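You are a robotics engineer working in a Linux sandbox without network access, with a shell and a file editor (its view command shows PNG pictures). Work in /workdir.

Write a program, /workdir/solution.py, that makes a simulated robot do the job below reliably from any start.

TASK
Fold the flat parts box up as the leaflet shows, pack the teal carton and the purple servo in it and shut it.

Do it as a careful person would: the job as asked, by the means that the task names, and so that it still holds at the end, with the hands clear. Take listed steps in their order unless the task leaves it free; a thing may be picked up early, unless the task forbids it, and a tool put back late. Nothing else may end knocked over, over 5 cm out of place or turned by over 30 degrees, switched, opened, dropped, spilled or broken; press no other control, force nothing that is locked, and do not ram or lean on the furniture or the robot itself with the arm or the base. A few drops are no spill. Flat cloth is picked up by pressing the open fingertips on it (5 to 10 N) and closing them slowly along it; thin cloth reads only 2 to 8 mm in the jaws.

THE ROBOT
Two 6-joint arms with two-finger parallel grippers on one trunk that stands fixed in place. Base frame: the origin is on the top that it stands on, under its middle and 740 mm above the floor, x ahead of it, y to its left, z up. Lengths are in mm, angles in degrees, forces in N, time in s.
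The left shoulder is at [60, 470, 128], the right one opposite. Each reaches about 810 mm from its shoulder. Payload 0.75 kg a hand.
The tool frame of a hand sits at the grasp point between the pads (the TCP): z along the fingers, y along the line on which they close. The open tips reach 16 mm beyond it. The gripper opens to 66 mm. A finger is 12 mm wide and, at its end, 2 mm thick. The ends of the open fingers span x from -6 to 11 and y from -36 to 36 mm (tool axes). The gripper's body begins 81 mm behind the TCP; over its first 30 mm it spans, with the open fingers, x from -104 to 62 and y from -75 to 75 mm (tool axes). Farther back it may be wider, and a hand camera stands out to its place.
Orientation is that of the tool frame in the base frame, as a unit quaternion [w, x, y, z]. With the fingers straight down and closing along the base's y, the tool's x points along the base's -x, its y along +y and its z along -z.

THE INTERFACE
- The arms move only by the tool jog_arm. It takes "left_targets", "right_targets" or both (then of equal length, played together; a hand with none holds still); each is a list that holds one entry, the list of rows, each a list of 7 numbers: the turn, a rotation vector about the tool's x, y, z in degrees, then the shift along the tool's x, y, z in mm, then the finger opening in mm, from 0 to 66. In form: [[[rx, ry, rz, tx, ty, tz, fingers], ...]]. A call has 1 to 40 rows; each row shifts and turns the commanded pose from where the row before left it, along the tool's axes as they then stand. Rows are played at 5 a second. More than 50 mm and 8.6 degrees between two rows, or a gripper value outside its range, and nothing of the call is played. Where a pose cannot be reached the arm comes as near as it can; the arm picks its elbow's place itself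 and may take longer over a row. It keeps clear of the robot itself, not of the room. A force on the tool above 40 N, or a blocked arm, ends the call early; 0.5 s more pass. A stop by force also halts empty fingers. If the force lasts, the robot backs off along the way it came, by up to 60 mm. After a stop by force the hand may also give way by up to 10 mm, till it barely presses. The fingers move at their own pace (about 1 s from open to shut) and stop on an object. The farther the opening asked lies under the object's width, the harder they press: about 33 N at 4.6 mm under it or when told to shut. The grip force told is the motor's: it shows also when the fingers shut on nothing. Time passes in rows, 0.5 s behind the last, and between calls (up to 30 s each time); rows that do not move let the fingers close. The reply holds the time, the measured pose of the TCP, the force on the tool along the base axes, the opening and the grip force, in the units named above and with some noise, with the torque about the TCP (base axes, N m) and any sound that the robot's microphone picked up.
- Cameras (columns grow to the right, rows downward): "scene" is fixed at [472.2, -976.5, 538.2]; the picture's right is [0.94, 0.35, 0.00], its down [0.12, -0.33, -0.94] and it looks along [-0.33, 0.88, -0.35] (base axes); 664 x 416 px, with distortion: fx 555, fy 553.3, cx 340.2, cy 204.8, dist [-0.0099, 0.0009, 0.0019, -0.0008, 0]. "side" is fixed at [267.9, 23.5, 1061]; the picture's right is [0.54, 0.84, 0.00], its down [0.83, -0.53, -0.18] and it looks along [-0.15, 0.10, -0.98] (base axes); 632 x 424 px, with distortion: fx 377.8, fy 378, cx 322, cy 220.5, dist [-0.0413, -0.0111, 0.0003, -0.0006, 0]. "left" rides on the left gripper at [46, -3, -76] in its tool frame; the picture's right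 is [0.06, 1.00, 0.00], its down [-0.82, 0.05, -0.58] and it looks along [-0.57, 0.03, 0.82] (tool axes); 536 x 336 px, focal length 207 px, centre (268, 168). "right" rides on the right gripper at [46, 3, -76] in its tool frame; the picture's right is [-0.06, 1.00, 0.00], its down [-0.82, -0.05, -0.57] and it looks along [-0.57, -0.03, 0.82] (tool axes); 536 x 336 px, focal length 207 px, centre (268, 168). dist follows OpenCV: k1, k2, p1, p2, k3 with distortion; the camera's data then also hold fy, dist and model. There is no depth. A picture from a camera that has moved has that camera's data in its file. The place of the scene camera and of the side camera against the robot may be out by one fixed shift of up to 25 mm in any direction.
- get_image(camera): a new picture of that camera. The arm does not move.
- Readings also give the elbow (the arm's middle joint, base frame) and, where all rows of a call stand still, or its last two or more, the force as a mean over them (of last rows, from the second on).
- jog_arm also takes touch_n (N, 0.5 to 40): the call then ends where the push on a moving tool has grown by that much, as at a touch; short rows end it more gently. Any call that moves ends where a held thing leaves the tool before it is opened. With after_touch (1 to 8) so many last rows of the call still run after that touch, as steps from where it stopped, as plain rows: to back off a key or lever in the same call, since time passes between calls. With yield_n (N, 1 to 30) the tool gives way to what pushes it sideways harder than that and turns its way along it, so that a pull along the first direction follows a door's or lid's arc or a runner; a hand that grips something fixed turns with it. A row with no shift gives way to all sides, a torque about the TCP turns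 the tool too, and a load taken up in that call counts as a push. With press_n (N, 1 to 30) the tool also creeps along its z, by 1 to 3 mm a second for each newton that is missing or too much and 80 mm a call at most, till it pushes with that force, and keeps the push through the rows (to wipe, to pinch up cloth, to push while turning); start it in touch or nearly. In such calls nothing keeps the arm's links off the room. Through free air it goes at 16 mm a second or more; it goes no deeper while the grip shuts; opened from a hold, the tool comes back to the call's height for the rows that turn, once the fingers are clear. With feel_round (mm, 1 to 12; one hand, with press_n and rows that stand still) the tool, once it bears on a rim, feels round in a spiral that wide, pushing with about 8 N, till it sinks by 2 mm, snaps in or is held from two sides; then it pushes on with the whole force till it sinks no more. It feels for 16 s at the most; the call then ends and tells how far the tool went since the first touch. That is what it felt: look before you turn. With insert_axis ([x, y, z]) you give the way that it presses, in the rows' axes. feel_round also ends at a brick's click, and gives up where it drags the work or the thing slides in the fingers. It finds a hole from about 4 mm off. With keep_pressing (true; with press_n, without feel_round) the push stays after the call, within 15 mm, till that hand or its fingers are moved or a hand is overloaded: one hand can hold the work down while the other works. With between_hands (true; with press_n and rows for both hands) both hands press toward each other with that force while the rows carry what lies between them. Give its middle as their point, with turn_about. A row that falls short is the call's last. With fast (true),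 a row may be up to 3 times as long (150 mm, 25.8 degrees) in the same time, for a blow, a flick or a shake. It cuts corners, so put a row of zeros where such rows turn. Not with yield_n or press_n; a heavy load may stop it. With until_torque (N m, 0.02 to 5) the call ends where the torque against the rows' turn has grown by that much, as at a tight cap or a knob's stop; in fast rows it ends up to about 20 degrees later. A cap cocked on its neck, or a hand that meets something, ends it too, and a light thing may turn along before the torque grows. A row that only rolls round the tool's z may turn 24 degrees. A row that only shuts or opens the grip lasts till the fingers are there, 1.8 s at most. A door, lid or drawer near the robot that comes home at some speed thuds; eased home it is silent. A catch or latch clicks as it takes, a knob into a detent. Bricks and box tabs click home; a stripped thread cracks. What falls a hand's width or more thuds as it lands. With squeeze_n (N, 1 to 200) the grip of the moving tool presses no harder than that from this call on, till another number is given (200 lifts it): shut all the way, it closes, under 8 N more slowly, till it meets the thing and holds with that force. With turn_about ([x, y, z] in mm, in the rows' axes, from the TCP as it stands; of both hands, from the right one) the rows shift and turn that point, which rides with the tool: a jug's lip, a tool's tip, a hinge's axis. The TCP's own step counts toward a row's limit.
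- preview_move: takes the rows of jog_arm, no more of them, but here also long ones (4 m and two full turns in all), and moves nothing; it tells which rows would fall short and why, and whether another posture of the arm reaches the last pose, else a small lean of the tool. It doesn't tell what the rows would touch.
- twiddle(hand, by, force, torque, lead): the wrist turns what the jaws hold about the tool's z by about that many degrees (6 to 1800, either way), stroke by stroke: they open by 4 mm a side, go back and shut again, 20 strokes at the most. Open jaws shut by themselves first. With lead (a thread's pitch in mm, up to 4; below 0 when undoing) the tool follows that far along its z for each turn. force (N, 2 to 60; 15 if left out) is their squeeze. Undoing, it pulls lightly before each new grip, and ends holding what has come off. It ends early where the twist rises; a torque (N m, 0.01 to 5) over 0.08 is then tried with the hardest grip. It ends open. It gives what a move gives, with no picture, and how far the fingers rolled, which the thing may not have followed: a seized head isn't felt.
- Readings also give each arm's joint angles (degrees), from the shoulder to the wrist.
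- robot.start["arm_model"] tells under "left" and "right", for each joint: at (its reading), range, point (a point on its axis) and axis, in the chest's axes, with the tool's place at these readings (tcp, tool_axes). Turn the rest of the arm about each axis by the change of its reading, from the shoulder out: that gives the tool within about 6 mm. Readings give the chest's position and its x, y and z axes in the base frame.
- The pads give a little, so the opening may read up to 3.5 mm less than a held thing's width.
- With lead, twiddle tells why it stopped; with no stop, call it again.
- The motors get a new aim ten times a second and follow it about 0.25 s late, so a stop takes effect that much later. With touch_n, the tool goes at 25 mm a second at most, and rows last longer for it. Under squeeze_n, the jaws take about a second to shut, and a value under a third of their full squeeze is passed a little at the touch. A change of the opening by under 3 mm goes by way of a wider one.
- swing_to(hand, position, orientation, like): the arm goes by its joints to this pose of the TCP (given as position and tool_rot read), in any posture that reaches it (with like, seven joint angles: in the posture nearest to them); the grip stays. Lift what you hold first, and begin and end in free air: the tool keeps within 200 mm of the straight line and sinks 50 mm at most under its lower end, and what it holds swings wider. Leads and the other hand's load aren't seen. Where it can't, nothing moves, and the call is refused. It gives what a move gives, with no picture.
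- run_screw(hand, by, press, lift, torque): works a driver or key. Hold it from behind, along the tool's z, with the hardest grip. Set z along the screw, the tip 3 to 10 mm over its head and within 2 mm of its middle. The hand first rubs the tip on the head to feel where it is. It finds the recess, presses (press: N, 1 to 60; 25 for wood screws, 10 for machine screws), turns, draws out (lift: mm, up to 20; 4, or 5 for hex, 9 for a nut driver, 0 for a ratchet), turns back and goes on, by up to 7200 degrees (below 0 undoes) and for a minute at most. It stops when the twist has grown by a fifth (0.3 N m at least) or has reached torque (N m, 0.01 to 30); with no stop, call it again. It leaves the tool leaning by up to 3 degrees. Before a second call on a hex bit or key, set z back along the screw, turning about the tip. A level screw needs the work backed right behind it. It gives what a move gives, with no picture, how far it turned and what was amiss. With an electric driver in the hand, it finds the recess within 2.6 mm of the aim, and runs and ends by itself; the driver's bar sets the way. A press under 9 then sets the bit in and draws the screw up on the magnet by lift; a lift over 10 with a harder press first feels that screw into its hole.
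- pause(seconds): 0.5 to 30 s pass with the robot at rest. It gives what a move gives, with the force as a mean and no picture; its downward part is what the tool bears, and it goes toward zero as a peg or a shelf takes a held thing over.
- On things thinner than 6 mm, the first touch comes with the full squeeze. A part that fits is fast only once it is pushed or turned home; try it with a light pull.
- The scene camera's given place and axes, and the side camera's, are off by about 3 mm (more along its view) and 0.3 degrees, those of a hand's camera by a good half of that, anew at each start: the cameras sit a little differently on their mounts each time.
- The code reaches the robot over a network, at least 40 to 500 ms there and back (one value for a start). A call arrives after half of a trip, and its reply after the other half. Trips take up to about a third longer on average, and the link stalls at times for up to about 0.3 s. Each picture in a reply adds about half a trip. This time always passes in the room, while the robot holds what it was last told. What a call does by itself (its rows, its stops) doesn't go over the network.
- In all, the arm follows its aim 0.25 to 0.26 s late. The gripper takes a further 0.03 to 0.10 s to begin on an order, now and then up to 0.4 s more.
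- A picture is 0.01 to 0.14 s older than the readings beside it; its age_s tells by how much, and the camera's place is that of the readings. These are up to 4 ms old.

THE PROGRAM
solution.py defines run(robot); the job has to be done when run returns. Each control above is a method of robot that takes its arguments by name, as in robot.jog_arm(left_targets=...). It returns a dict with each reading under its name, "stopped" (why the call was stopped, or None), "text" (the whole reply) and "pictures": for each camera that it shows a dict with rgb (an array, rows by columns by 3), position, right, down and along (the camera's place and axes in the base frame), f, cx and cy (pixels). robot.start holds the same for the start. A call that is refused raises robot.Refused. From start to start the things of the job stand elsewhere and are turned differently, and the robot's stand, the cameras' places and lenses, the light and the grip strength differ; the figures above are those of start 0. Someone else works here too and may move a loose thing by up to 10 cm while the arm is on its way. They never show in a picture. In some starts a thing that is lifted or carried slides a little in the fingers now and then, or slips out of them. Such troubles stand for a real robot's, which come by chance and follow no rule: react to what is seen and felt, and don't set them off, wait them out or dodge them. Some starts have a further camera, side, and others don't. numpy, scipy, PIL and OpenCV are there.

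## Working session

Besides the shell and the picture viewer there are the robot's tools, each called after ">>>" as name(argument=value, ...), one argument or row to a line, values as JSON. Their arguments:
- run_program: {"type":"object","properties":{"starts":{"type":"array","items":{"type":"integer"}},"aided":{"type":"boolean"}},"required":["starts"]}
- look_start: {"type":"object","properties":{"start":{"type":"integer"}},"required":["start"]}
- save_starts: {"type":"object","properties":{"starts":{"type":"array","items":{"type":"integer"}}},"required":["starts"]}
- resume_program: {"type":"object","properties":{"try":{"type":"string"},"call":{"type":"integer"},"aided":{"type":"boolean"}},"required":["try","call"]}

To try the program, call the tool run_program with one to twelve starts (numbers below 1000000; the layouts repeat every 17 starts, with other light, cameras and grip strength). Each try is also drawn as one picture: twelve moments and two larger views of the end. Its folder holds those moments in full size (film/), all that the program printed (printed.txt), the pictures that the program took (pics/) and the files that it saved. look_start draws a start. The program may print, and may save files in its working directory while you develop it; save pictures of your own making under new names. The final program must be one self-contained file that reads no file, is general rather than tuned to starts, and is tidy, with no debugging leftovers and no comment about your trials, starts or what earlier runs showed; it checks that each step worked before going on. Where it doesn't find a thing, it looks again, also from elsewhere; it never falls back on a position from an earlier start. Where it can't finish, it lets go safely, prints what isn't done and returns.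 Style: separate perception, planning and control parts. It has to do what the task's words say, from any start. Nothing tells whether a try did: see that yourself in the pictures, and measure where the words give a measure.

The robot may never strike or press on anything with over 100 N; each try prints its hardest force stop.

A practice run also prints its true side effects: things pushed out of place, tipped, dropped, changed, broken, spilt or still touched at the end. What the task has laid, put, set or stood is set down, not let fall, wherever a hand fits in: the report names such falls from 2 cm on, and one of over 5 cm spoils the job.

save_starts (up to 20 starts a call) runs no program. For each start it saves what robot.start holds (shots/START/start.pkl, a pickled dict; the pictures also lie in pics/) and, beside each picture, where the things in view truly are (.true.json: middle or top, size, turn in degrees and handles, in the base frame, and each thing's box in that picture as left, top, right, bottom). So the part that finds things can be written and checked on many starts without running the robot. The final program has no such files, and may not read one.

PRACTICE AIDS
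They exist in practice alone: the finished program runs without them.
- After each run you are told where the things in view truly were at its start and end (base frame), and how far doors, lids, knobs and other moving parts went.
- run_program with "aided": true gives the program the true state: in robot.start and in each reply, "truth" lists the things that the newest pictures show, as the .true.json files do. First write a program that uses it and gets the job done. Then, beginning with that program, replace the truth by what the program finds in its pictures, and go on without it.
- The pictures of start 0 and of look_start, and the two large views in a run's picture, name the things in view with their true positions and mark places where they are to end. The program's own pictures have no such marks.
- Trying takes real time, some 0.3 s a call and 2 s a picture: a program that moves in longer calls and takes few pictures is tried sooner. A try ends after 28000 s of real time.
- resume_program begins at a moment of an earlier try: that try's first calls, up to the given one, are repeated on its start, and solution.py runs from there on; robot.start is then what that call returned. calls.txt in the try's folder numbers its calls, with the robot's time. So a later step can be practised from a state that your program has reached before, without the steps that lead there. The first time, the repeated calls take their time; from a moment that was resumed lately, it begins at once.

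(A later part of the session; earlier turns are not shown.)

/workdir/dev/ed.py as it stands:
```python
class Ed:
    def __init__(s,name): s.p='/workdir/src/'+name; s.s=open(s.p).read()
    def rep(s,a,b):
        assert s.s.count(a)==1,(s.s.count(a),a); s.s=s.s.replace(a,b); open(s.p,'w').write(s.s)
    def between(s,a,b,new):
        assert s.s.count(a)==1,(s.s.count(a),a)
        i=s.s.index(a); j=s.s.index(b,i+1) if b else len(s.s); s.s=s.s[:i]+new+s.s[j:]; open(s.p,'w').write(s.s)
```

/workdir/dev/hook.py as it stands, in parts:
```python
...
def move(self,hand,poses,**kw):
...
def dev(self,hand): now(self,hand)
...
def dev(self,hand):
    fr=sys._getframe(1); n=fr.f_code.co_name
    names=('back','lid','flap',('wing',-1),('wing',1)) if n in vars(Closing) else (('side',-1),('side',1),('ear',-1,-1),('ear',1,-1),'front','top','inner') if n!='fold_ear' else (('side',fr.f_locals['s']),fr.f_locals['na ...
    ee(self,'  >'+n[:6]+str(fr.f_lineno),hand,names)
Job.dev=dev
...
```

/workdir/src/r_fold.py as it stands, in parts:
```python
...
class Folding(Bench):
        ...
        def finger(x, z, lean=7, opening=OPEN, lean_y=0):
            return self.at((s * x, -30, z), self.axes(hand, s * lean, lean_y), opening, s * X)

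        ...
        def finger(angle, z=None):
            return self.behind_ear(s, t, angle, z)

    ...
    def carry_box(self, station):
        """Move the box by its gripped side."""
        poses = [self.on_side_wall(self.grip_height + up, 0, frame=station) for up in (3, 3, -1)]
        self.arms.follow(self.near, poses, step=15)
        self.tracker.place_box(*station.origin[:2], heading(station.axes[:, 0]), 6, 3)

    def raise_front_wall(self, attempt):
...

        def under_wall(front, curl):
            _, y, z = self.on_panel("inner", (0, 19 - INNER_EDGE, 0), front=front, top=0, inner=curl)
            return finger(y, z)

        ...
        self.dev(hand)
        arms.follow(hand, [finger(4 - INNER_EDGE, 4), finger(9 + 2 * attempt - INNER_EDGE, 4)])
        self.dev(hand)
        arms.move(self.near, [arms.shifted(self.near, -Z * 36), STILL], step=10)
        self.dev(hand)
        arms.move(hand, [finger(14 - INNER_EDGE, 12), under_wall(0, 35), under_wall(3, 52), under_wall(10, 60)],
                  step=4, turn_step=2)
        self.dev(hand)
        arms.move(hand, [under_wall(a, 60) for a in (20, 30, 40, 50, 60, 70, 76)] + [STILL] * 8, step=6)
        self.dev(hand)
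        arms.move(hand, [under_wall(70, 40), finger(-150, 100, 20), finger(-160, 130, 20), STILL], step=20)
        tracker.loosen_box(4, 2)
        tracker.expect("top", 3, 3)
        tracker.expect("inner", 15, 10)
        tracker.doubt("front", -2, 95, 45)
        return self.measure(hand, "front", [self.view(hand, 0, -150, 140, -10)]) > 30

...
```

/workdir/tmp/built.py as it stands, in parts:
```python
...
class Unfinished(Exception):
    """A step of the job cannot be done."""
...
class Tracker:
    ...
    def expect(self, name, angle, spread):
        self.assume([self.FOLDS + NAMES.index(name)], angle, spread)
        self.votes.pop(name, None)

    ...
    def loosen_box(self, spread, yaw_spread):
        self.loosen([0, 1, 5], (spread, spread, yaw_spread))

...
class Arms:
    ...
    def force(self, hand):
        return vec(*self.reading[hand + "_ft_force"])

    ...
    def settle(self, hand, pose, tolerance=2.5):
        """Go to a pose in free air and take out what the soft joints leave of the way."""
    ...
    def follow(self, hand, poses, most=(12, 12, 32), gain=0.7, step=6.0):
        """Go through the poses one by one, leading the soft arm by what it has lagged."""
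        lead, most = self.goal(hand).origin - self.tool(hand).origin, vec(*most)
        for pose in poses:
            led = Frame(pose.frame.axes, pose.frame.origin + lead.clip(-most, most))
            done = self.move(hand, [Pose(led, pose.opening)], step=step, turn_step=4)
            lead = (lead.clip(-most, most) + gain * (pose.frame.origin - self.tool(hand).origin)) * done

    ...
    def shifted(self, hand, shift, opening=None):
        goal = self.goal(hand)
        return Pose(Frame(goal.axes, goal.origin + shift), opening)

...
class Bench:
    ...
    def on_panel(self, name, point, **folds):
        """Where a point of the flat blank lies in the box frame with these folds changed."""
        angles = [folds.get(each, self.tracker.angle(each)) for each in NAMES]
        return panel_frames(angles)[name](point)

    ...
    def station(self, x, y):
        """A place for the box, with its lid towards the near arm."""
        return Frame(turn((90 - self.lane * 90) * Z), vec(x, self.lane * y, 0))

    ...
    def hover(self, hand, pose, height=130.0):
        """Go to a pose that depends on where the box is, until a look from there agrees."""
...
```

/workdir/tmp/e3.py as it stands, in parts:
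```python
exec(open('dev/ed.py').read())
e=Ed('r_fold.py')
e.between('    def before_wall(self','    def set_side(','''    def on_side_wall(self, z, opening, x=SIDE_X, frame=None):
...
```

```bash
cd /workdir; sed 's/  */ /g' runs/069*/log.txt | cut -c1-160
```

```text
reaim left (32 4 -8) (-5 9 3)
reaim right (29 -42 -6) (9 -7 1)
 resync (176 -207 2 -176) e++=-27 e+-=60 e-+=90 s+=89 e--=92 s-=79
== fold_front call 187 t331
 >grip_s1572 t349 s-=79 s+=90 e--=92 e+-=60 front=-0 top=0 inner=-0 (93 30 23) F(1 1 0) g2 lean(0 10) T(169 -205 2 -175 0)
 >raise_1602 t360 s-=79 s+=90 e--=92 e+-=60 front=0 top=0 inner=-0 (-0 -185 24) F(-1 2 4) g66 lean(-0 -28) T(161 -193 2 -178 0)
 >raise_1604 t362 s-=79 s+=83 e--=92 e+-=60 front=0 top=0 inner=-0 (0 -185 24) F(-0 1 4) g66 lean(0 -28) T(163 -195 23 -178 6)
 >raise_1606 t365 s-=79 s+=83 e--=92 e+-=60 front=0 top=0 inner=-0 (0 -164 18) F(2 -10 1) g66 lean(-1 -28) T(163 -194 24 -179 6)
 >raise_1608 t367 s-=79 s+=89 e--=92 e+-=60 front=5 top=2 inner=2 (1 -163 17) F(2 -10 1) g66 lean(-1 -28) T(162 -190 4 -179 1)
 >raise_1611 t371 s-=79 s+=87 e--=92 e+-=60 front=10 top=26 inner=14 (-3 -137 57) F(0 -16 -2) g66 lean(-0 -27) T(163 -194 3 -180 1)
 >raise_1613 t378 s-=79 s+=90 e--=92 e+-=60 front=1 top=36 inner=-1 (1 -46 106) F(2 -17 -3) g66 lean(-1 -27) T(161 -191 4 -179 2)
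 L4l 47/93 (159 -190 181) T(161 -191 -179) tilt2 front=1/2[8] top=36/3 inner=-1/15
 L5l 42/98 (159 -191 181) T(161 -192 -178) tilt2 top=36/4 inner=-1/25
 L6l 39/95 (159 -192 181) T(161 -193 -178) tilt2 top=36/5 inner=-1/27
 >raise_1602 t392 s-=79 s+=90 e--=92 e+-=60 front=1 top=36 inner=-1 (-0 -185 24) F(-0 1 4) g66 lean(-0 -28) T(161 -193 4 -178 2)
 >raise_1604 t394 s-=79 s+=83 e--=92 e+-=60 front=0 top=34 inner=-1 (-0 -186 23) F(-1 1 5) g66 lean(-0 -28) T(162 -196 24 -178 6)
 >raise_1606 t397 s-=80 s+=83 e--=92 e+-=60 front=-0 top=32 inner=-1 (1 -162 18) F(2 -10 1) g66 lean(-0 -28) T(162 -196 25 -178 6)
 >raise_1608 t400 s-=80 s+=90 e--=92 e+-=60 front=-0 top=32 inner=-1 (1 -161 18) F(1 -10 0) g66 lean(-0 -28) T(161 -192 5 -178 2)
 >raise_1611 t404 s-=80 s+=89 e--=92 e+-=60 front=6 top=48 inner=3 (1 -135 57) F(2 -14 -1) g66 lean(-0 -27) T(162 -193 5 -178 2)
 >raise_1613 t410 s-=80 s+=90 e--=92 e+-=60 front=1 top=39 inner=-0 (1 -47 104) F(2 -17 -2) g66 lean(-0 -27) T(162 -193 5 -178 3)
 L7l 47/92 (160 -192 181) T(162 -193 -178) tilt3 front=1/-0[5] top=39/3 inner=-0/15 back=3/0
 L8l 41/96 (159 -191 181) T(160 -193 -178) tilt1 top=39/5 inner=-0/31
 L9l 39/94 (159 -191 182) T(160 -193 -178) tilt1 top=39/6 inner=-0/31
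 >raise_1602 t424 s-=80 s+=90 e--=92 e+-=60 front=1 top=39 inner=-0 (0 -185 24) F(0 2 5) g66 lean(-0 -28) T(160 -192 3 -178 1)
 >raise_1604 t427 s-=80 s+=83 e--=92 e+-=60 front=0 top=36 inner=-0 (0 -185 23) F(-0 1 5) g66 lean(-0 -28) T(162 -194 25 -178 6)
 >raise_1606 t430 s-=80 s+=83 e--=92 e+-=60 front=-0 top=35 inner=-0 (0 -160 18) F(1 -10 1) g66 lean(-0 -28) T(162 -194 25 -178 6)
 >raise_1608 t432 s-=80 s+=89 e--=92 e+-=60 front=-0 top=35 inner=-0 (0 -160 18) F(2 -10 2) g66 lean(-0 -28) T(160 -189 5 -178 2)
 >raise_1611 t436 s-=80 s+=89 e--=92 e+-=60 front=6 top=51 inner=2 (0 -135 57) F(1 -14 -2) g66 lean(-0 -27) T(160 -190 5 -178 2)
 >raise_1613 t443 s-=80 s+=90 e--=92 e+-=60 front=1 top=42 inner=-0 (1 -47 104) F(2 -16 -2) g66 lean(-0 -27) T(161 -190 6 -178 3)
 L10l 45/92 (160 -188 181) T(161 -190 -178) tilt3 front=1/1[6] top=42/3 inner=-0/15
 L11l 40/96 (159 -191 181) T(160 -192 -178) tilt2 top=42/5 inner=-0/34
 L12l 32/91 (159 -192 182) T(160 -192 -178) tilt2 top=42/6 inner=-0/35
 >raise_1602 t458 s-=80 s+=90 e--=92 e+-=60 front=1 top=42 inner=-0 (0 -186 23) F(-0 1 5) g66 lean(-0 -28) T(160 -192 5 -178 2)
 >raise_1604 t460 s-=80 s+=83 e--=92 e+-=60 front=-1 top=37 inner=-0 (0 -186 23) F(0 0 3) g66 lean(-0 -28) T(162 -198 24 -178 7)
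 >raise_1606 t464 s-=80 s+=83 e--=92 e+-=60 front=-0 top=36 inner=-0 (1 -158 18) F(1 -11 1) g66 lean(-0 -28) T(162 -198 24 -178 7)
 >raise_1608 t466 s-=80 s+=90 e--=92 e+-=60 front=-0 top=36 inner=-0 (1 -158 18) F(2 -9 1) g66 lean(-0 -28) T(160 -193 5 -178 2)
 >raise_1611 t470 s-=80 s+=90 e--=92 e+-=60 front=5 top=51 inner=2 (1 -135 57) F(1 -12 -1) g66 lean(-0 -27) T(160 -193 5 -178 2)
 >raise_1613 t477 s-=80 s+=90 e--=92 e+-=60 front=2 top=42 inner=0 (1 -46 105) F(2 -18 -3) g66 lean(-0 -28) T(160 -194 5 -178 2)
 L13l 44/93 (160 -190 181) T(160 -194 -178) tilt2 front=2/6[8] top=42/3 inner=0/15
UNFINISHED the front wall does not rise
 peek scene ('(160 -194 4 -178)', 2) s+=90 e++=-27 back=2 e+-=60 top=42 front=2 e--=92 e-+=90 s-=80
```

```bash
cd /workdir; ls runs/069_start44/film; cat dev/ov.py; python3 dev/ov.py 069 f2,f3,f4,s-1 2 660
```

```text
00_330s.png
01_331s.png
02_349s.png
03_349s.png
04_371s.png
05_392s.png
06_413s.png
07_436s.png
08_460s.png
09_460s.png
10_481s.png
11_481s.png
import sys,glob,cv2,numpy as np
run=sorted(glob.glob('/workdir/runs/%s*'%sys.argv[1]))[-1]; cols=int(sys.argv[3]) if len(sys.argv)>3 else 3; W=int(sys.argv[4]) if len(sys.argv)>4 else 520
ims=[]
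for k in sys.argv[2].split(','):
    f=f'{run}/ov{int(k):03d}.jpg' if k.isdigit() else sorted(glob.glob(f'{run}/film/*'))[int(k[1:])] if k[0]=='f' else sorted(glob.glob(f'{run}/pics/*{"scene" if k[0]=="s" else "side"}.png'))[int(k[1:])]
    a=cv2.resize(cv2.imread(f),(W,int(W*.627)),interpolation=cv2.INTER_AREA); cv2.putText(a,k,(5,20),0,.6,(0,255,255),2); ims.append(a)
while len(ims)%cols: ims.append(ims[0]*0)
cv2.imwrite('/workdir/tmp/m.png',np.vstack([np.hstack(ims[i:i+cols]) for i in range(0,len(ims),cols)]))
```

View /workdir/tmp/m.png

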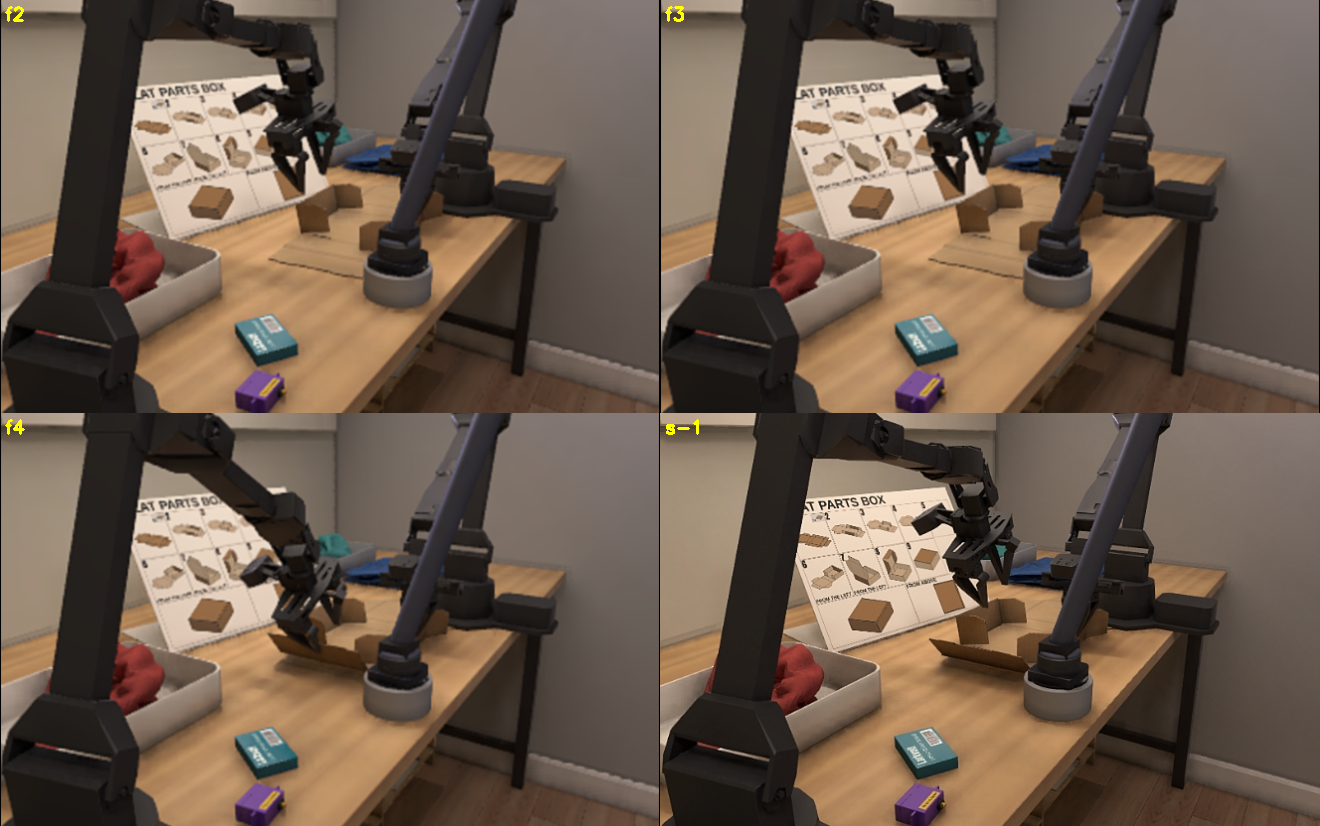

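```bash
cd /workdir; cat > tmp/e4.py <<'EOF'
exec(open('dev/ed.py').read())
e=Ed('r_fold.py')
e.rep('''        arms.move(hand, [under_wall(a, 60) for a in (20, 30, 40, 50, 60, 70, 76)] + [STILL] * 8, step=6)
        self.dev(hand)
''','''        for a in (20, 30, 40, 50, 60, 70, 76):
            arms.move(hand, [under_wall(a, 60)], step=6)
            self.dev(hand)
        raise Unfinished('x')
''')
EOF
python3 tmp/e4.py; sed -i "s/ee(self,'  >'+n\[:6\]+str(fr.f_lineno),hand,names)/ee(self,'  >'+n[:6]+str(fr.f_lineno),hand,names if n not in('raise_front_wall','close_double_wall','tip_inner_wall','seat_tabs') or G.get('allnames') else names[4:])/" dev/hook.py
```

```text
(no output)
```

>>> resume_program(
  try="066_start44",
  call=183,
  aided=true,
)

```text
start 44: the program ran to its end; ended at 384 s after 47 calls; force stops 0; side effects: post box right side is still touched; picture: runs/070_start44/film.png
truly, at the start (base frame, mm): flat parts box middle [100.0, -156.0, 2.0], turned -177.0 degrees; teal carton middle [80.0, 209.0, 8.0], turned -31.0 degrees; flat parts box inside top [100.0, -157.0, 3.0], turned -177.0 degrees; purple servo middle [123.0, 84.0, 10.0], turned -149.0 degrees; box leaflet middle [481.0, -187.0, 133.0], turned -102.0 degrees; flat parts box left side middle [220.0, -150.0, 2.0], turned to 0.0 degrees (shut 90.0, open 0.0); red t-shirt middle [337.0, 247.0, 40.0]; flat parts box left back ear middle [225.0, -258.0, 2.0], turned to 0.0 degrees (shut 90.0, open 0.0); flat parts box left front ear middle [216.0, -43.0, 2.0], turned to -0.0 degrees (shut 90.0, open 0.0); white basket middle [325.0, 265.0, 30.0], turned -90.0 degrees; flat parts box left lid wing middle [219.0, -370.0, 2.0], turned to 0.0 degrees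 (shut 90.0, open 0.0); flat parts box back wall middle [105.0, -266.0, 2.0], turned to -0.0 degrees (shut 90.0, open 0.0); flat parts box front wall middle [95.0, -45.0, 2.0], turned to -0.0 degrees (shut 90.0, open 0.0); flat parts box wall top middle [94.0, -13.0, 2.0], turned to -0.0 degrees (shut 90.0, open 0.0); flat parts box inner wall middle [92.0, 19.0, 2.0], turned to -0.0 degrees (shut 90.0, open 0.0); flat parts box lid middle [109.0, -372.0, 2.0], turned to 0.0 degrees (shut 90.0, open 0.0)
truly, at the end (base frame, mm): flat parts box middle [162.0, -191.0, 4.0], turned -178.0 degrees; teal carton middle [80.0, 209.0, 8.0], turned -31.0 degrees; flat parts box inside top [162.0, -192.0, 6.0], turned -178.0 degrees; purple servo middle [15.0, 297.0, 10.0], turned 97.0 degrees; flat parts box right side middle [70.0, -194.0, 34.0], turned to 89.9 degrees (shut 90.0, open 0.0); flat parts box right back ear middle [60.0, -299.0, 30.0], turned to -26.7 degrees (shut 90.0, open 0.0); flat parts box left front ear middle [228.0, -113.0, 41.0], turned to 91.8 degrees (shut 90.0, open 0.0); flat parts box right front ear middle [93.0, -101.0, 37.0], turned to 59.8 degrees (shut 90.0, open 0.0); flat parts box back wall middle [165.0, -301.0, 2.0], turned to 2.0 degrees (shut 90.0, open 0.0); flat parts box front wall middle [159.0, -80.0, 9.0], turned to 2.1 degrees (shut 90.0, open 0.0); flat parts box wall top middle [158.0, -49.0, 14.0], turned to 37.3 degrees (shut 90.0, open 0.0); flat parts box inner wall middle [158.0, -25.0, 35.0], turned to -0.5 degrees (shut 90.0, open 0.0); flat parts box left side middle [259.0, -189.0, 33.0], turned to 79.4 degrees (shut 90.0, open 0.0); flat parts box left back ear middle [232.0, -268.0, 36.0], turned to 90.3 degrees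 (shut 90.0, open 0.0); flat parts box right lid wing middle [58.0, -413.0, 2.0], turned to 0.0 degrees (shut 90.0, open 0.0); flat parts box lid middle [168.0, -407.0, 2.0], turned to 0.0 degrees (shut 90.0, open 0.0)
truly, parts that move: flat parts box left side turns from 90 (shut) to 0 (open) degrees: 0 at the start, 0 to 79.4 on the way, 79.4 at the end; flat parts box left back ear turns from 90 (shut) to 0 (open) degrees: 0 at the start, 0 to 90.3 on the way, 90.3 at the end; flat parts box left front ear turns from 90 (shut) to 0 (open) degrees: -0 at the start, -0 to 91.9 on the way, 91.8 at the end; flat parts box left lid wing turns from 90 (shut) to 0 (open) degrees: 0 at the start, 0 to 0 on the way, 0 at the end; flat parts box back wall turns from 90 (shut) to 0 (open) degrees: -0 at the start, -2.9 to 2.5 on the way, 2 at the end; flat parts box front wall turns from 90 (shut) to 0 (open) degrees: -0 at the start, -0 to 16 on the way, 2.1 at the end; flat parts box wall top turns from 90 (shut) to 0 (open) degrees: -0 at the start, -0 to 68.9 on the way, 37.3 at the end; flat parts box inner wall turns from 90 (shut) to 0 (open) degrees: -0 at the start, -0.5 to 13.9 on the way, -0.5 at the end
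```

```bash
cd /workdir; sed 's/  */ /g' runs/070*/log.txt | cut -c1-160; python3 - <<'EOF'
import glob,cv2,numpy as np
fs=sorted(glob.glob('/workdir/runs/070*/pics/*left.png'))[-9:]
ims=[cv2.resize(cv2.imread(f),(440,276)) for f in fs]
cv2.imwrite('/workdir/tmp/m.png',np.vstack([np.hstack(ims[i:i+3]) for i in (0,3,6)]))
EOF
```

```text
reaim left (32 4 -8) (-5 9 3)
reaim right (29 -42 -6) (9 -7 1)
 resync (176 -207 2 -176) e++=-27 e+-=60 e-+=90 s+=89 e--=92 s-=79
== fold_front call 187 t331
 >grip_s1572 t348 s-=79 s+=90 e--=92 e+-=60 front=-0 top=0 inner=-0 (94 30 24) F(1 -1 3) g2 lean(0 10) T(168 -205 2 -175 0)
 >raise_1602 t359 front=0 top=0 inner=-0 (0 -185 25) F(-1 2 4) g66 lean(-0 -28) T(161 -192 2 -178 0)
 >raise_1604 t361 front=0 top=0 inner=-0 (1 -185 24) F(-1 -0 4) g66 lean(-0 -28) T(163 -194 23 -178 6)
 >raise_1606 t364 front=0 top=0 inner=-0 (-0 -164 18) F(1 -10 1) g66 lean(-0 -27) T(163 -194 24 -178 6)
 >raise_1608 t366 front=5 top=2 inner=2 (0 -164 18) F(1 -9 2) g66 lean(-0 -27) T(162 -189 4 -178 1)
 >raise_1611 t371 front=10 top=27 inner=14 (-5 -137 57) F(0 -15 -0) g66 lean(-0 -27) T(164 -193 3 -180 1)
 >raise_1614 t372 front=13 top=34 inner=14 (-5 -128 69) F(1 -17 -3) g66 lean(-0 -26) T(164 -193 5 -180 2)
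 >raise_1614 t374 front=16 top=45 inner=14 (-5 -119 78) F(2 -17 -4) g66 lean(-0 -26) T(165 -193 5 -180 2)
 >raise_1614 t376 front=15 top=69 inner=12 (-3 -104 90) F(2 -17 -2) g66 lean(-0 -27) T(164 -193 5 -180 2)
 >raise_1614 t378 front=2 top=37 inner=-0 (0 -87 100) F(3 -15 -1) g66 lean(-0 -27) T(162 -191 5 -179 2)
 >raise_1614 t380 front=2 top=37 inner=-0 (-0 -73 104) F(2 -16 -1) g66 lean(-0 -27) T(162 -191 5 -179 2)
 >raise_1614 t382 front=2 top=37 inner=-0 (-0 -56 106) F(1 -17 -2) g66 lean(-0 -27) T(162 -191 5 -178 2)
 >raise_1614 t383 front=2 top=37 inner=-0 (1 -47 106) F(2 -19 -3) g66 lean(-0 -27) T(162 -191 4 -178 2)
UNFINISHED x
 peek scene ('(162 -191 4 -178)', 2) s+=90 e++=-27 e--=92 e+-=60 back=2 front=2 top=37 s-=79 e-+=90
```

View /workdir/tmp/m.png

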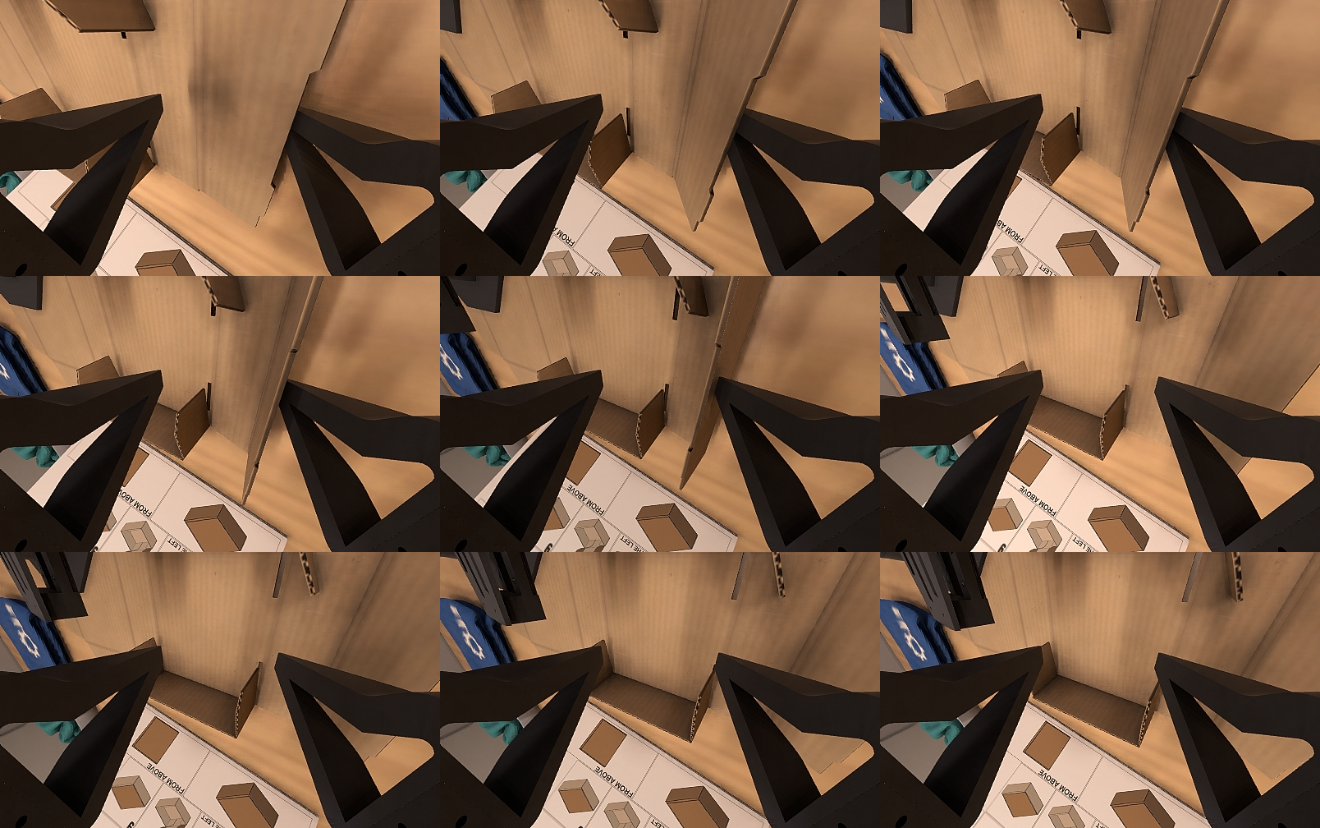

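```bash
cd /workdir; cat > tmp/e4.py <<'EOF'
exec(open('dev/ed.py').read())
e=Ed('r_fold.py')
e.between('        def under_wall(front, curl):','        tracker.loosen_box(4, 2)','''        def under_wall(front, curl, y):
            return finger(*self.on_panel("inner", (0, y, 0), front=front, top=curl, inner=0)[1:])

        self.carry_box(self.station(160, 190))
        self.hover(hand, lambda: finger(-190, 90, 10), height=90)
        self.hover(hand, lambda: finger(-INNER_EDGE - 14, 45), height=60)
        arms.settle(hand, finger(-INNER_EDGE - 14, 8), tolerance=3)
        arms.move(self.near, [arms.shifted(self.near, Z * 42), STILL], step=10)
        arms.follow(hand, [finger(4 - INNER_EDGE, 4), finger(12 + 2 * attempt - INNER_EDGE, 4)])
        arms.move(self.near, [arms.shifted(self.near, -Z * 42), STILL], step=10)
        self.dev(hand)
        arms.move(hand, [finger(16 - INNER_EDGE, 12), under_wall(0, 35, -182), under_wall(2, 58, -178)], step=4)
        self.dev(hand)
        arms.follow(hand, [under_wall(2, 60, -166), under_wall(2, 62, -155)], most=(6, 6, 12))
        self.dev(hand)
        for a, c in ((12, 52), (25, 42), (40, 35), (55, 30), (70, 30), (84, 30)):
            arms.move(hand, [under_wall(a, c, -156)], step=6)
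            self.dev(hand)
        arms.move(hand, [under_wall(60, 30, -165), finger(-155, 80, 20), finger(-165, 130, 20), STILL], step=20)
''')
e.rep('''        tracker.expect("top", 3, 3)
        tracker.expect("inner", 15, 10)''','''        tracker.expect("top", 25, 10)
        tracker.expect("inner", 3, 4)''')
e.rep('''for up in (3, 3, -1)]
        self.arms.follow(self.near, poses, step=15)
''','''for up in (3, 2)]
        self.arms.follow(self.near, poses, step=15)
        self.arms.move(self.near, [self.arms.shifted(self.near, -8 * Z), STILL], step=4)
        log('   carried', ii(self.arms.force(self.near)))
''')
EOF
python3 tmp/e4.py
```

```text
(no output)
```

>>> resume_program(
  try="066_start44",
  call=183,
  aided=true,
)

```text
start 44: the program ran to its end; ended at 507 s after 146 calls; force stops 0; side effects: post box right side is still touched; picture: runs/071_start44/film.png
truly, at the start (base frame, mm): flat parts box middle [100.0, -156.0, 2.0], turned -177.0 degrees; teal carton middle [80.0, 209.0, 8.0], turned -31.0 degrees; flat parts box inside top [100.0, -157.0, 3.0], turned -177.0 degrees; purple servo middle [123.0, 84.0, 10.0], turned -149.0 degrees; box leaflet middle [481.0, -187.0, 133.0], turned -102.0 degrees; flat parts box left side middle [220.0, -150.0, 2.0], turned to 0.0 degrees (shut 90.0, open 0.0); red t-shirt middle [337.0, 247.0, 40.0]; flat parts box left back ear middle [225.0, -258.0, 2.0], turned to 0.0 degrees (shut 90.0, open 0.0); flat parts box left front ear middle [216.0, -43.0, 2.0], turned to -0.0 degrees (shut 90.0, open 0.0); white basket middle [325.0, 265.0, 30.0], turned -90.0 degrees; flat parts box left lid wing middle [219.0, -370.0, 2.0], turned to 0.0 degrees (shut 90.0, open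 0.0); flat parts box back wall middle [105.0, -266.0, 2.0], turned to -0.0 degrees (shut 90.0, open 0.0); flat parts box front wall middle [95.0, -45.0, 2.0], turned to -0.0 degrees (shut 90.0, open 0.0); flat parts box wall top middle [94.0, -13.0, 2.0], turned to -0.0 degrees (shut 90.0, open 0.0); flat parts box inner wall middle [92.0, 19.0, 2.0], turned to -0.0 degrees (shut 90.0, open 0.0); flat parts box lid middle [109.0, -372.0, 2.0], turned to 0.0 degrees (shut 90.0, open 0.0)
truly, at the end (base frame, mm): flat parts box middle [161.0, -193.0, 2.0], turned -178.0 degrees; teal carton middle [80.0, 209.0, 8.0], turned -31.0 degrees; flat parts box inside top [161.0, -194.0, 3.0], turned -178.0 degrees; purple servo middle [15.0, 297.0, 10.0], turned 97.0 degrees; flat parts box right side middle [69.0, -195.0, 31.0], turned to 89.6 degrees (shut 90.0, open 0.0); flat parts box right back ear middle [59.0, -300.0, 30.0], turned to -26.7 degrees (shut 90.0, open 0.0); flat parts box inner wall middle [156.0, -33.0, 36.0], turned to 0.2 degrees (shut 90.0, open 0.0); flat parts box back wall middle [164.0, -303.0, 2.0], turned to 0.0 degrees (shut 90.0, open 0.0); flat parts box right front ear middle [92.0, -101.0, 31.0], turned to 59.8 degrees (shut 90.0, open 0.0); flat parts box wall top middle [157.0, -51.0, 9.0], turned to 50.3 degrees (shut 90.0, open 0.0); flat parts box front wall middle [158.0, -82.0, 4.0], turned to 4.9 degrees (shut 90.0, open 0.0); flat parts box left front ear middle [226.0, -113.0, 35.0], turned to 91.7 degrees (shut 90.0, open 0.0); flat parts box left back ear middle [231.0, -269.0, 35.0], turned to 90.1 degrees (shut 90.0, open 0.0); flat parts box right lid wing middle [57.0, -415.0, 2.0], turned to 0.0 degrees (shut 90.0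, open 0.0); flat parts box left side middle [257.0, -190.0, 30.0], turned to 79.5 degrees (shut 90.0, open 0.0); flat parts box lid middle [167.0, -409.0, 2.0], turned to -0.0 degrees (shut 90.0, open 0.0)
truly, parts that move: flat parts box left side turns from 90 (shut) to 0 (open) degrees: 0 at the start, 0 to 79.5 on the way, 79.5 at the end; flat parts box left back ear turns from 90 (shut) to 0 (open) degrees: 0 at the start, 0 to 90.3 on the way, 90.1 at the end; flat parts box left front ear turns from 90 (shut) to 0 (open) degrees: -0 at the start, -0 to 91.9 on the way, 91.7 at the end; flat parts box left lid wing turns from 90 (shut) to 0 (open) degrees: 0 at the start, 0 to 0 on the way, 0 at the end; flat parts box back wall turns from 90 (shut) to 0 (open) degrees: -0 at the start, -4.2 to 0.9 on the way, 0 at the end; flat parts box front wall turns from 90 (shut) to 0 (open) degrees: -0 at the start, -1.6 to 18.4 on the way, 4.9 at the end; flat parts box wall top turns from 90 (shut) to 0 (open) degrees: -0 at the start, -0 to 91.3 on the way, 50.3 at the end; flat parts box inner wall turns from 90 (shut) to 0 (open) degrees: -0 at the start, -0.8 to 14 on the way, 0.2 at the end
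```

```bash
cd /workdir; dev/C 071
```

```text
# 071_start44
== fold_front call 187 t331
 >grip_s1572 t348 front=-0 top=0 inner=-0 (93 31 23) F(1 1 0) g2 lean(0 10) T(169 -205 2 -175 0)
 carried (0 -7 19)
 >raise_1606 t366 front=5 top=4 inner=4 (-0 -161 18) F(1 -10 -0) g66 lean(-0 -27) T(162 -188 2 -178 0)
 >raise_1608 t370 front=9 top=27 inner=14 (-3 -137 47) F(0 -15 0) g66 lean(-0 -27) T(162 -189 2 -179 0)
 >raise_1610 t373 front=8 top=36 inner=12 (1 -119 32) F(2 -15 1) g66 lean(-0 -26) T(162 -189 2 -179 0)
 >raise_1613 t374 front=9 top=36 inner=11 (1 -119 31) F(-1 7 -6) g66 lean(-0 -26) T(162 -189 2 -179 0)
 >raise_1613 t376 front=11 top=36 inner=11 (1 -120 36) F(-0 -2 -9) g66 lean(-1 -25) T(163 -188 2 -179 0)
 >raise_1613 t378 front=18 top=39 inner=9 (-2 -114 51) F(1 -15 -9) g66 lean(-0 -25) T(164 -189 3 -180 1)
 >raise_1613 t380 front=12 top=85 inner=10 (-2 -94 79) F(2 -16 -0) g66 lean(-0 -27) T(164 -190 2 -180 0)
 >raise_1613 t382 front=5 top=45 inner=-0 (-0 -74 87) F(2 -15 -2) g66 lean(-0 -27) T(163 -189 2 -179 0)
 >raise_1613 t384 front=5 top=45 inner=-0 (0 -56 90) F(3 -16 -3) g66 lean(-0 -27) T(163 -189 2 -179 0)
 L4l 47/91 (159 -188 180) T(163 -189 -179) front=5/12[8] top=45/25
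 carried (0 -4 18)
 L5l 41/87 (158 -191 182) T(159 -192 -178) front=5/10 top=44/33
 L6l 41/96 (157 -191 182) T(159 -192 -178) front=5/9 top=44/36
 >raise_1606 t406 front=3 top=33 inner=-0 (1 -159 17) F(1 -9 0) g66 lean(-1 -27) T(160 -192 2 -178 0)
 >raise_1608 t409 front=4 top=47 inner=1 (-0 -135 48) F(1 -13 0) g66 lean(-1 -27) T(160 -192 2 -178 0)
 >raise_1610 t412 front=5 top=50 inner=2 (0 -119 31) F(2 -13 2) g66 lean(-1 -27) T(160 -191 2 -178 0)
 >raise_1613 t414 front=5 top=48 inner=2 (1 -120 30) F(-1 6 -5) g66 lean(-1 -26) T(160 -191 2 -178 0)
 >raise_1613 t416 front=6 top=53 inner=2 (1 -119 37) F(-1 1 -8) g66 lean(-1 -25) T(160 -191 2 -178 0)
 >raise_1613 t418 front=9 top=74 inner=4 (-1 -110 55) F(1 -8 -5) g66 lean(-1 -26) T(160 -192 2 -178 0)
 >raise_1613 t419 front=9 top=90 inner=8 (-3 -93 78) F(1 -16 -1) g66 lean(-0 -27) T(161 -192 2 -179 0)
 >raise_1613 t421 front=5 top=48 inner=0 (-0 -75 87) F(2 -14 -2) g66 lean(-1 -27) T(161 -192 2 -179 0)
 >raise_1613 t423 front=5 top=48 inner=0 (-0 -57 90) F(3 -16 -2) g66 lean(-1 -27) T(161 -192 2 -179 0)
 L7l 48/94 (159 -192 181) T(161 -192 -179) front=5/12[9] top=48/25
 carried (-0 -6 18)
 L8l 46/94 (159 -190 182) T(160 -192 -178) front=5/10 top=48/37 inner=0/5
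 L9l 36/96 (159 -190 182) T(160 -191 -178) front=5/9 top=48/38 inner=0/5
 >raise_1606 t445 front=3 top=36 inner=-0 (0 -157 17) F(1 -9 0) g66 lean(-0 -27) T(160 -192 2 -178 0)
 >raise_1608 t448 front=4 top=47 inner=0 (0 -134 47) F(2 -13 1) g66 lean(-0 -27) T(160 -192 2 -178 0)
 >raise_1610 t452 front=5 top=50 inner=2 (0 -119 31) F(1 -11 2) g66 lean(-0 -27) T(160 -191 2 -178 0)
 >raise_1613 t453 front=5 top=49 inner=1 (1 -120 30) F(-0 4 -5) g66 lean(-1 -26) T(160 -191 2 -178 0)
 >raise_1613 t455 front=6 top=54 inner=1 (0 -119 37) F(-0 -1 -8) g66 lean(-1 -26) T(160 -191 2 -178 0)
 >raise_1613 t457 front=9 top=77 inner=4 (-1 -109 57) F(1 -9 -5) g66 lean(-0 -26) T(161 -192 2 -178 0)
 >raise_1613 t459 front=9 top=91 inner=7 (-1 -93 77) F(1 -15 0) g66 lean(-0 -27) T(161 -192 2 -178 0)
 >raise_1613 t461 front=5 top=50 inner=0 (0 -75 85) F(2 -15 -1) g66 lean(-0 -27) T(161 -192 2 -178 0)
 >raise_1613 t463 front=5 top=50 inner=0 (0 -57 88) F(2 -16 -2) g66 lean(-0 -27) T(161 -192 2 -178 0)
 L10l 47/92 (160 -191 181) T(161 -192 -178) front=5/13[9] top=50/25
 carried (0 -2 14)
 L11l 45/93 (159 -190 181) T(160 -192 -178) front=5/11 top=50/38 inner=0/6
 L12l 46/96 (159 -190 181) T(160 -192 -178) front=5/9 top=50/39 inner=0/6
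 >raise_1606 t485 front=2 top=38 inner=-1 (-0 -155 18) F(2 -10 1) g66 lean(-0 -28) T(160 -192 2 -178 0)
 >raise_1608 t488 front=4 top=46 inner=-0 (-1 -134 49) F(1 -12 -0) g66 lean(-0 -28) T(160 -192 2 -178 0)
 >raise_1610 t492 front=4 top=50 inner=1 (0 -118 31) F(1 -11 2) g66 lean(-0 -27) T(160 -192 2 -178 0)
 >raise_1613 t493 front=4 top=50 inner=1 (1 -120 30) F(-0 4 -5) g66 lean(-0 -27) T(160 -192 2 -178 0)
 >raise_1613 t495 front=5 top=52 inner=1 (1 -119 37) F(-1 1 -9) g66 lean(-1 -26) T(160 -192 2 -178 0)
 >raise_1613 t497 front=8 top=73 inner=3 (-2 -110 56) F(0 -6 -4) g66 lean(-0 -26) T(161 -193 2 -178 0)
 >raise_1613 t499 front=8 top=89 inner=6 (-3 -94 78) F(2 -15 -0) g66 lean(-0 -27) T(161 -193 2 -178 0)
 >raise_1613 t501 front=5 top=50 inner=0 (-2 -75 87) F(3 -13 -1) g66 lean(-0 -27) T(161 -193 2 -178 0)
 >raise_1613 t503 front=5 top=50 inner=0 (-1 -57 90) F(1 -16 -2) g66 lean(-0 -27) T(161 -193 2 -178 0)
 L13l 46/92 (161 -192 181) T(161 -193 -178) front=5/14[10] top=50/25
UNFINISHED the front wall does not rise
 peek scene ('(161 -193 2 -178)', 0) top=50 front=5
```

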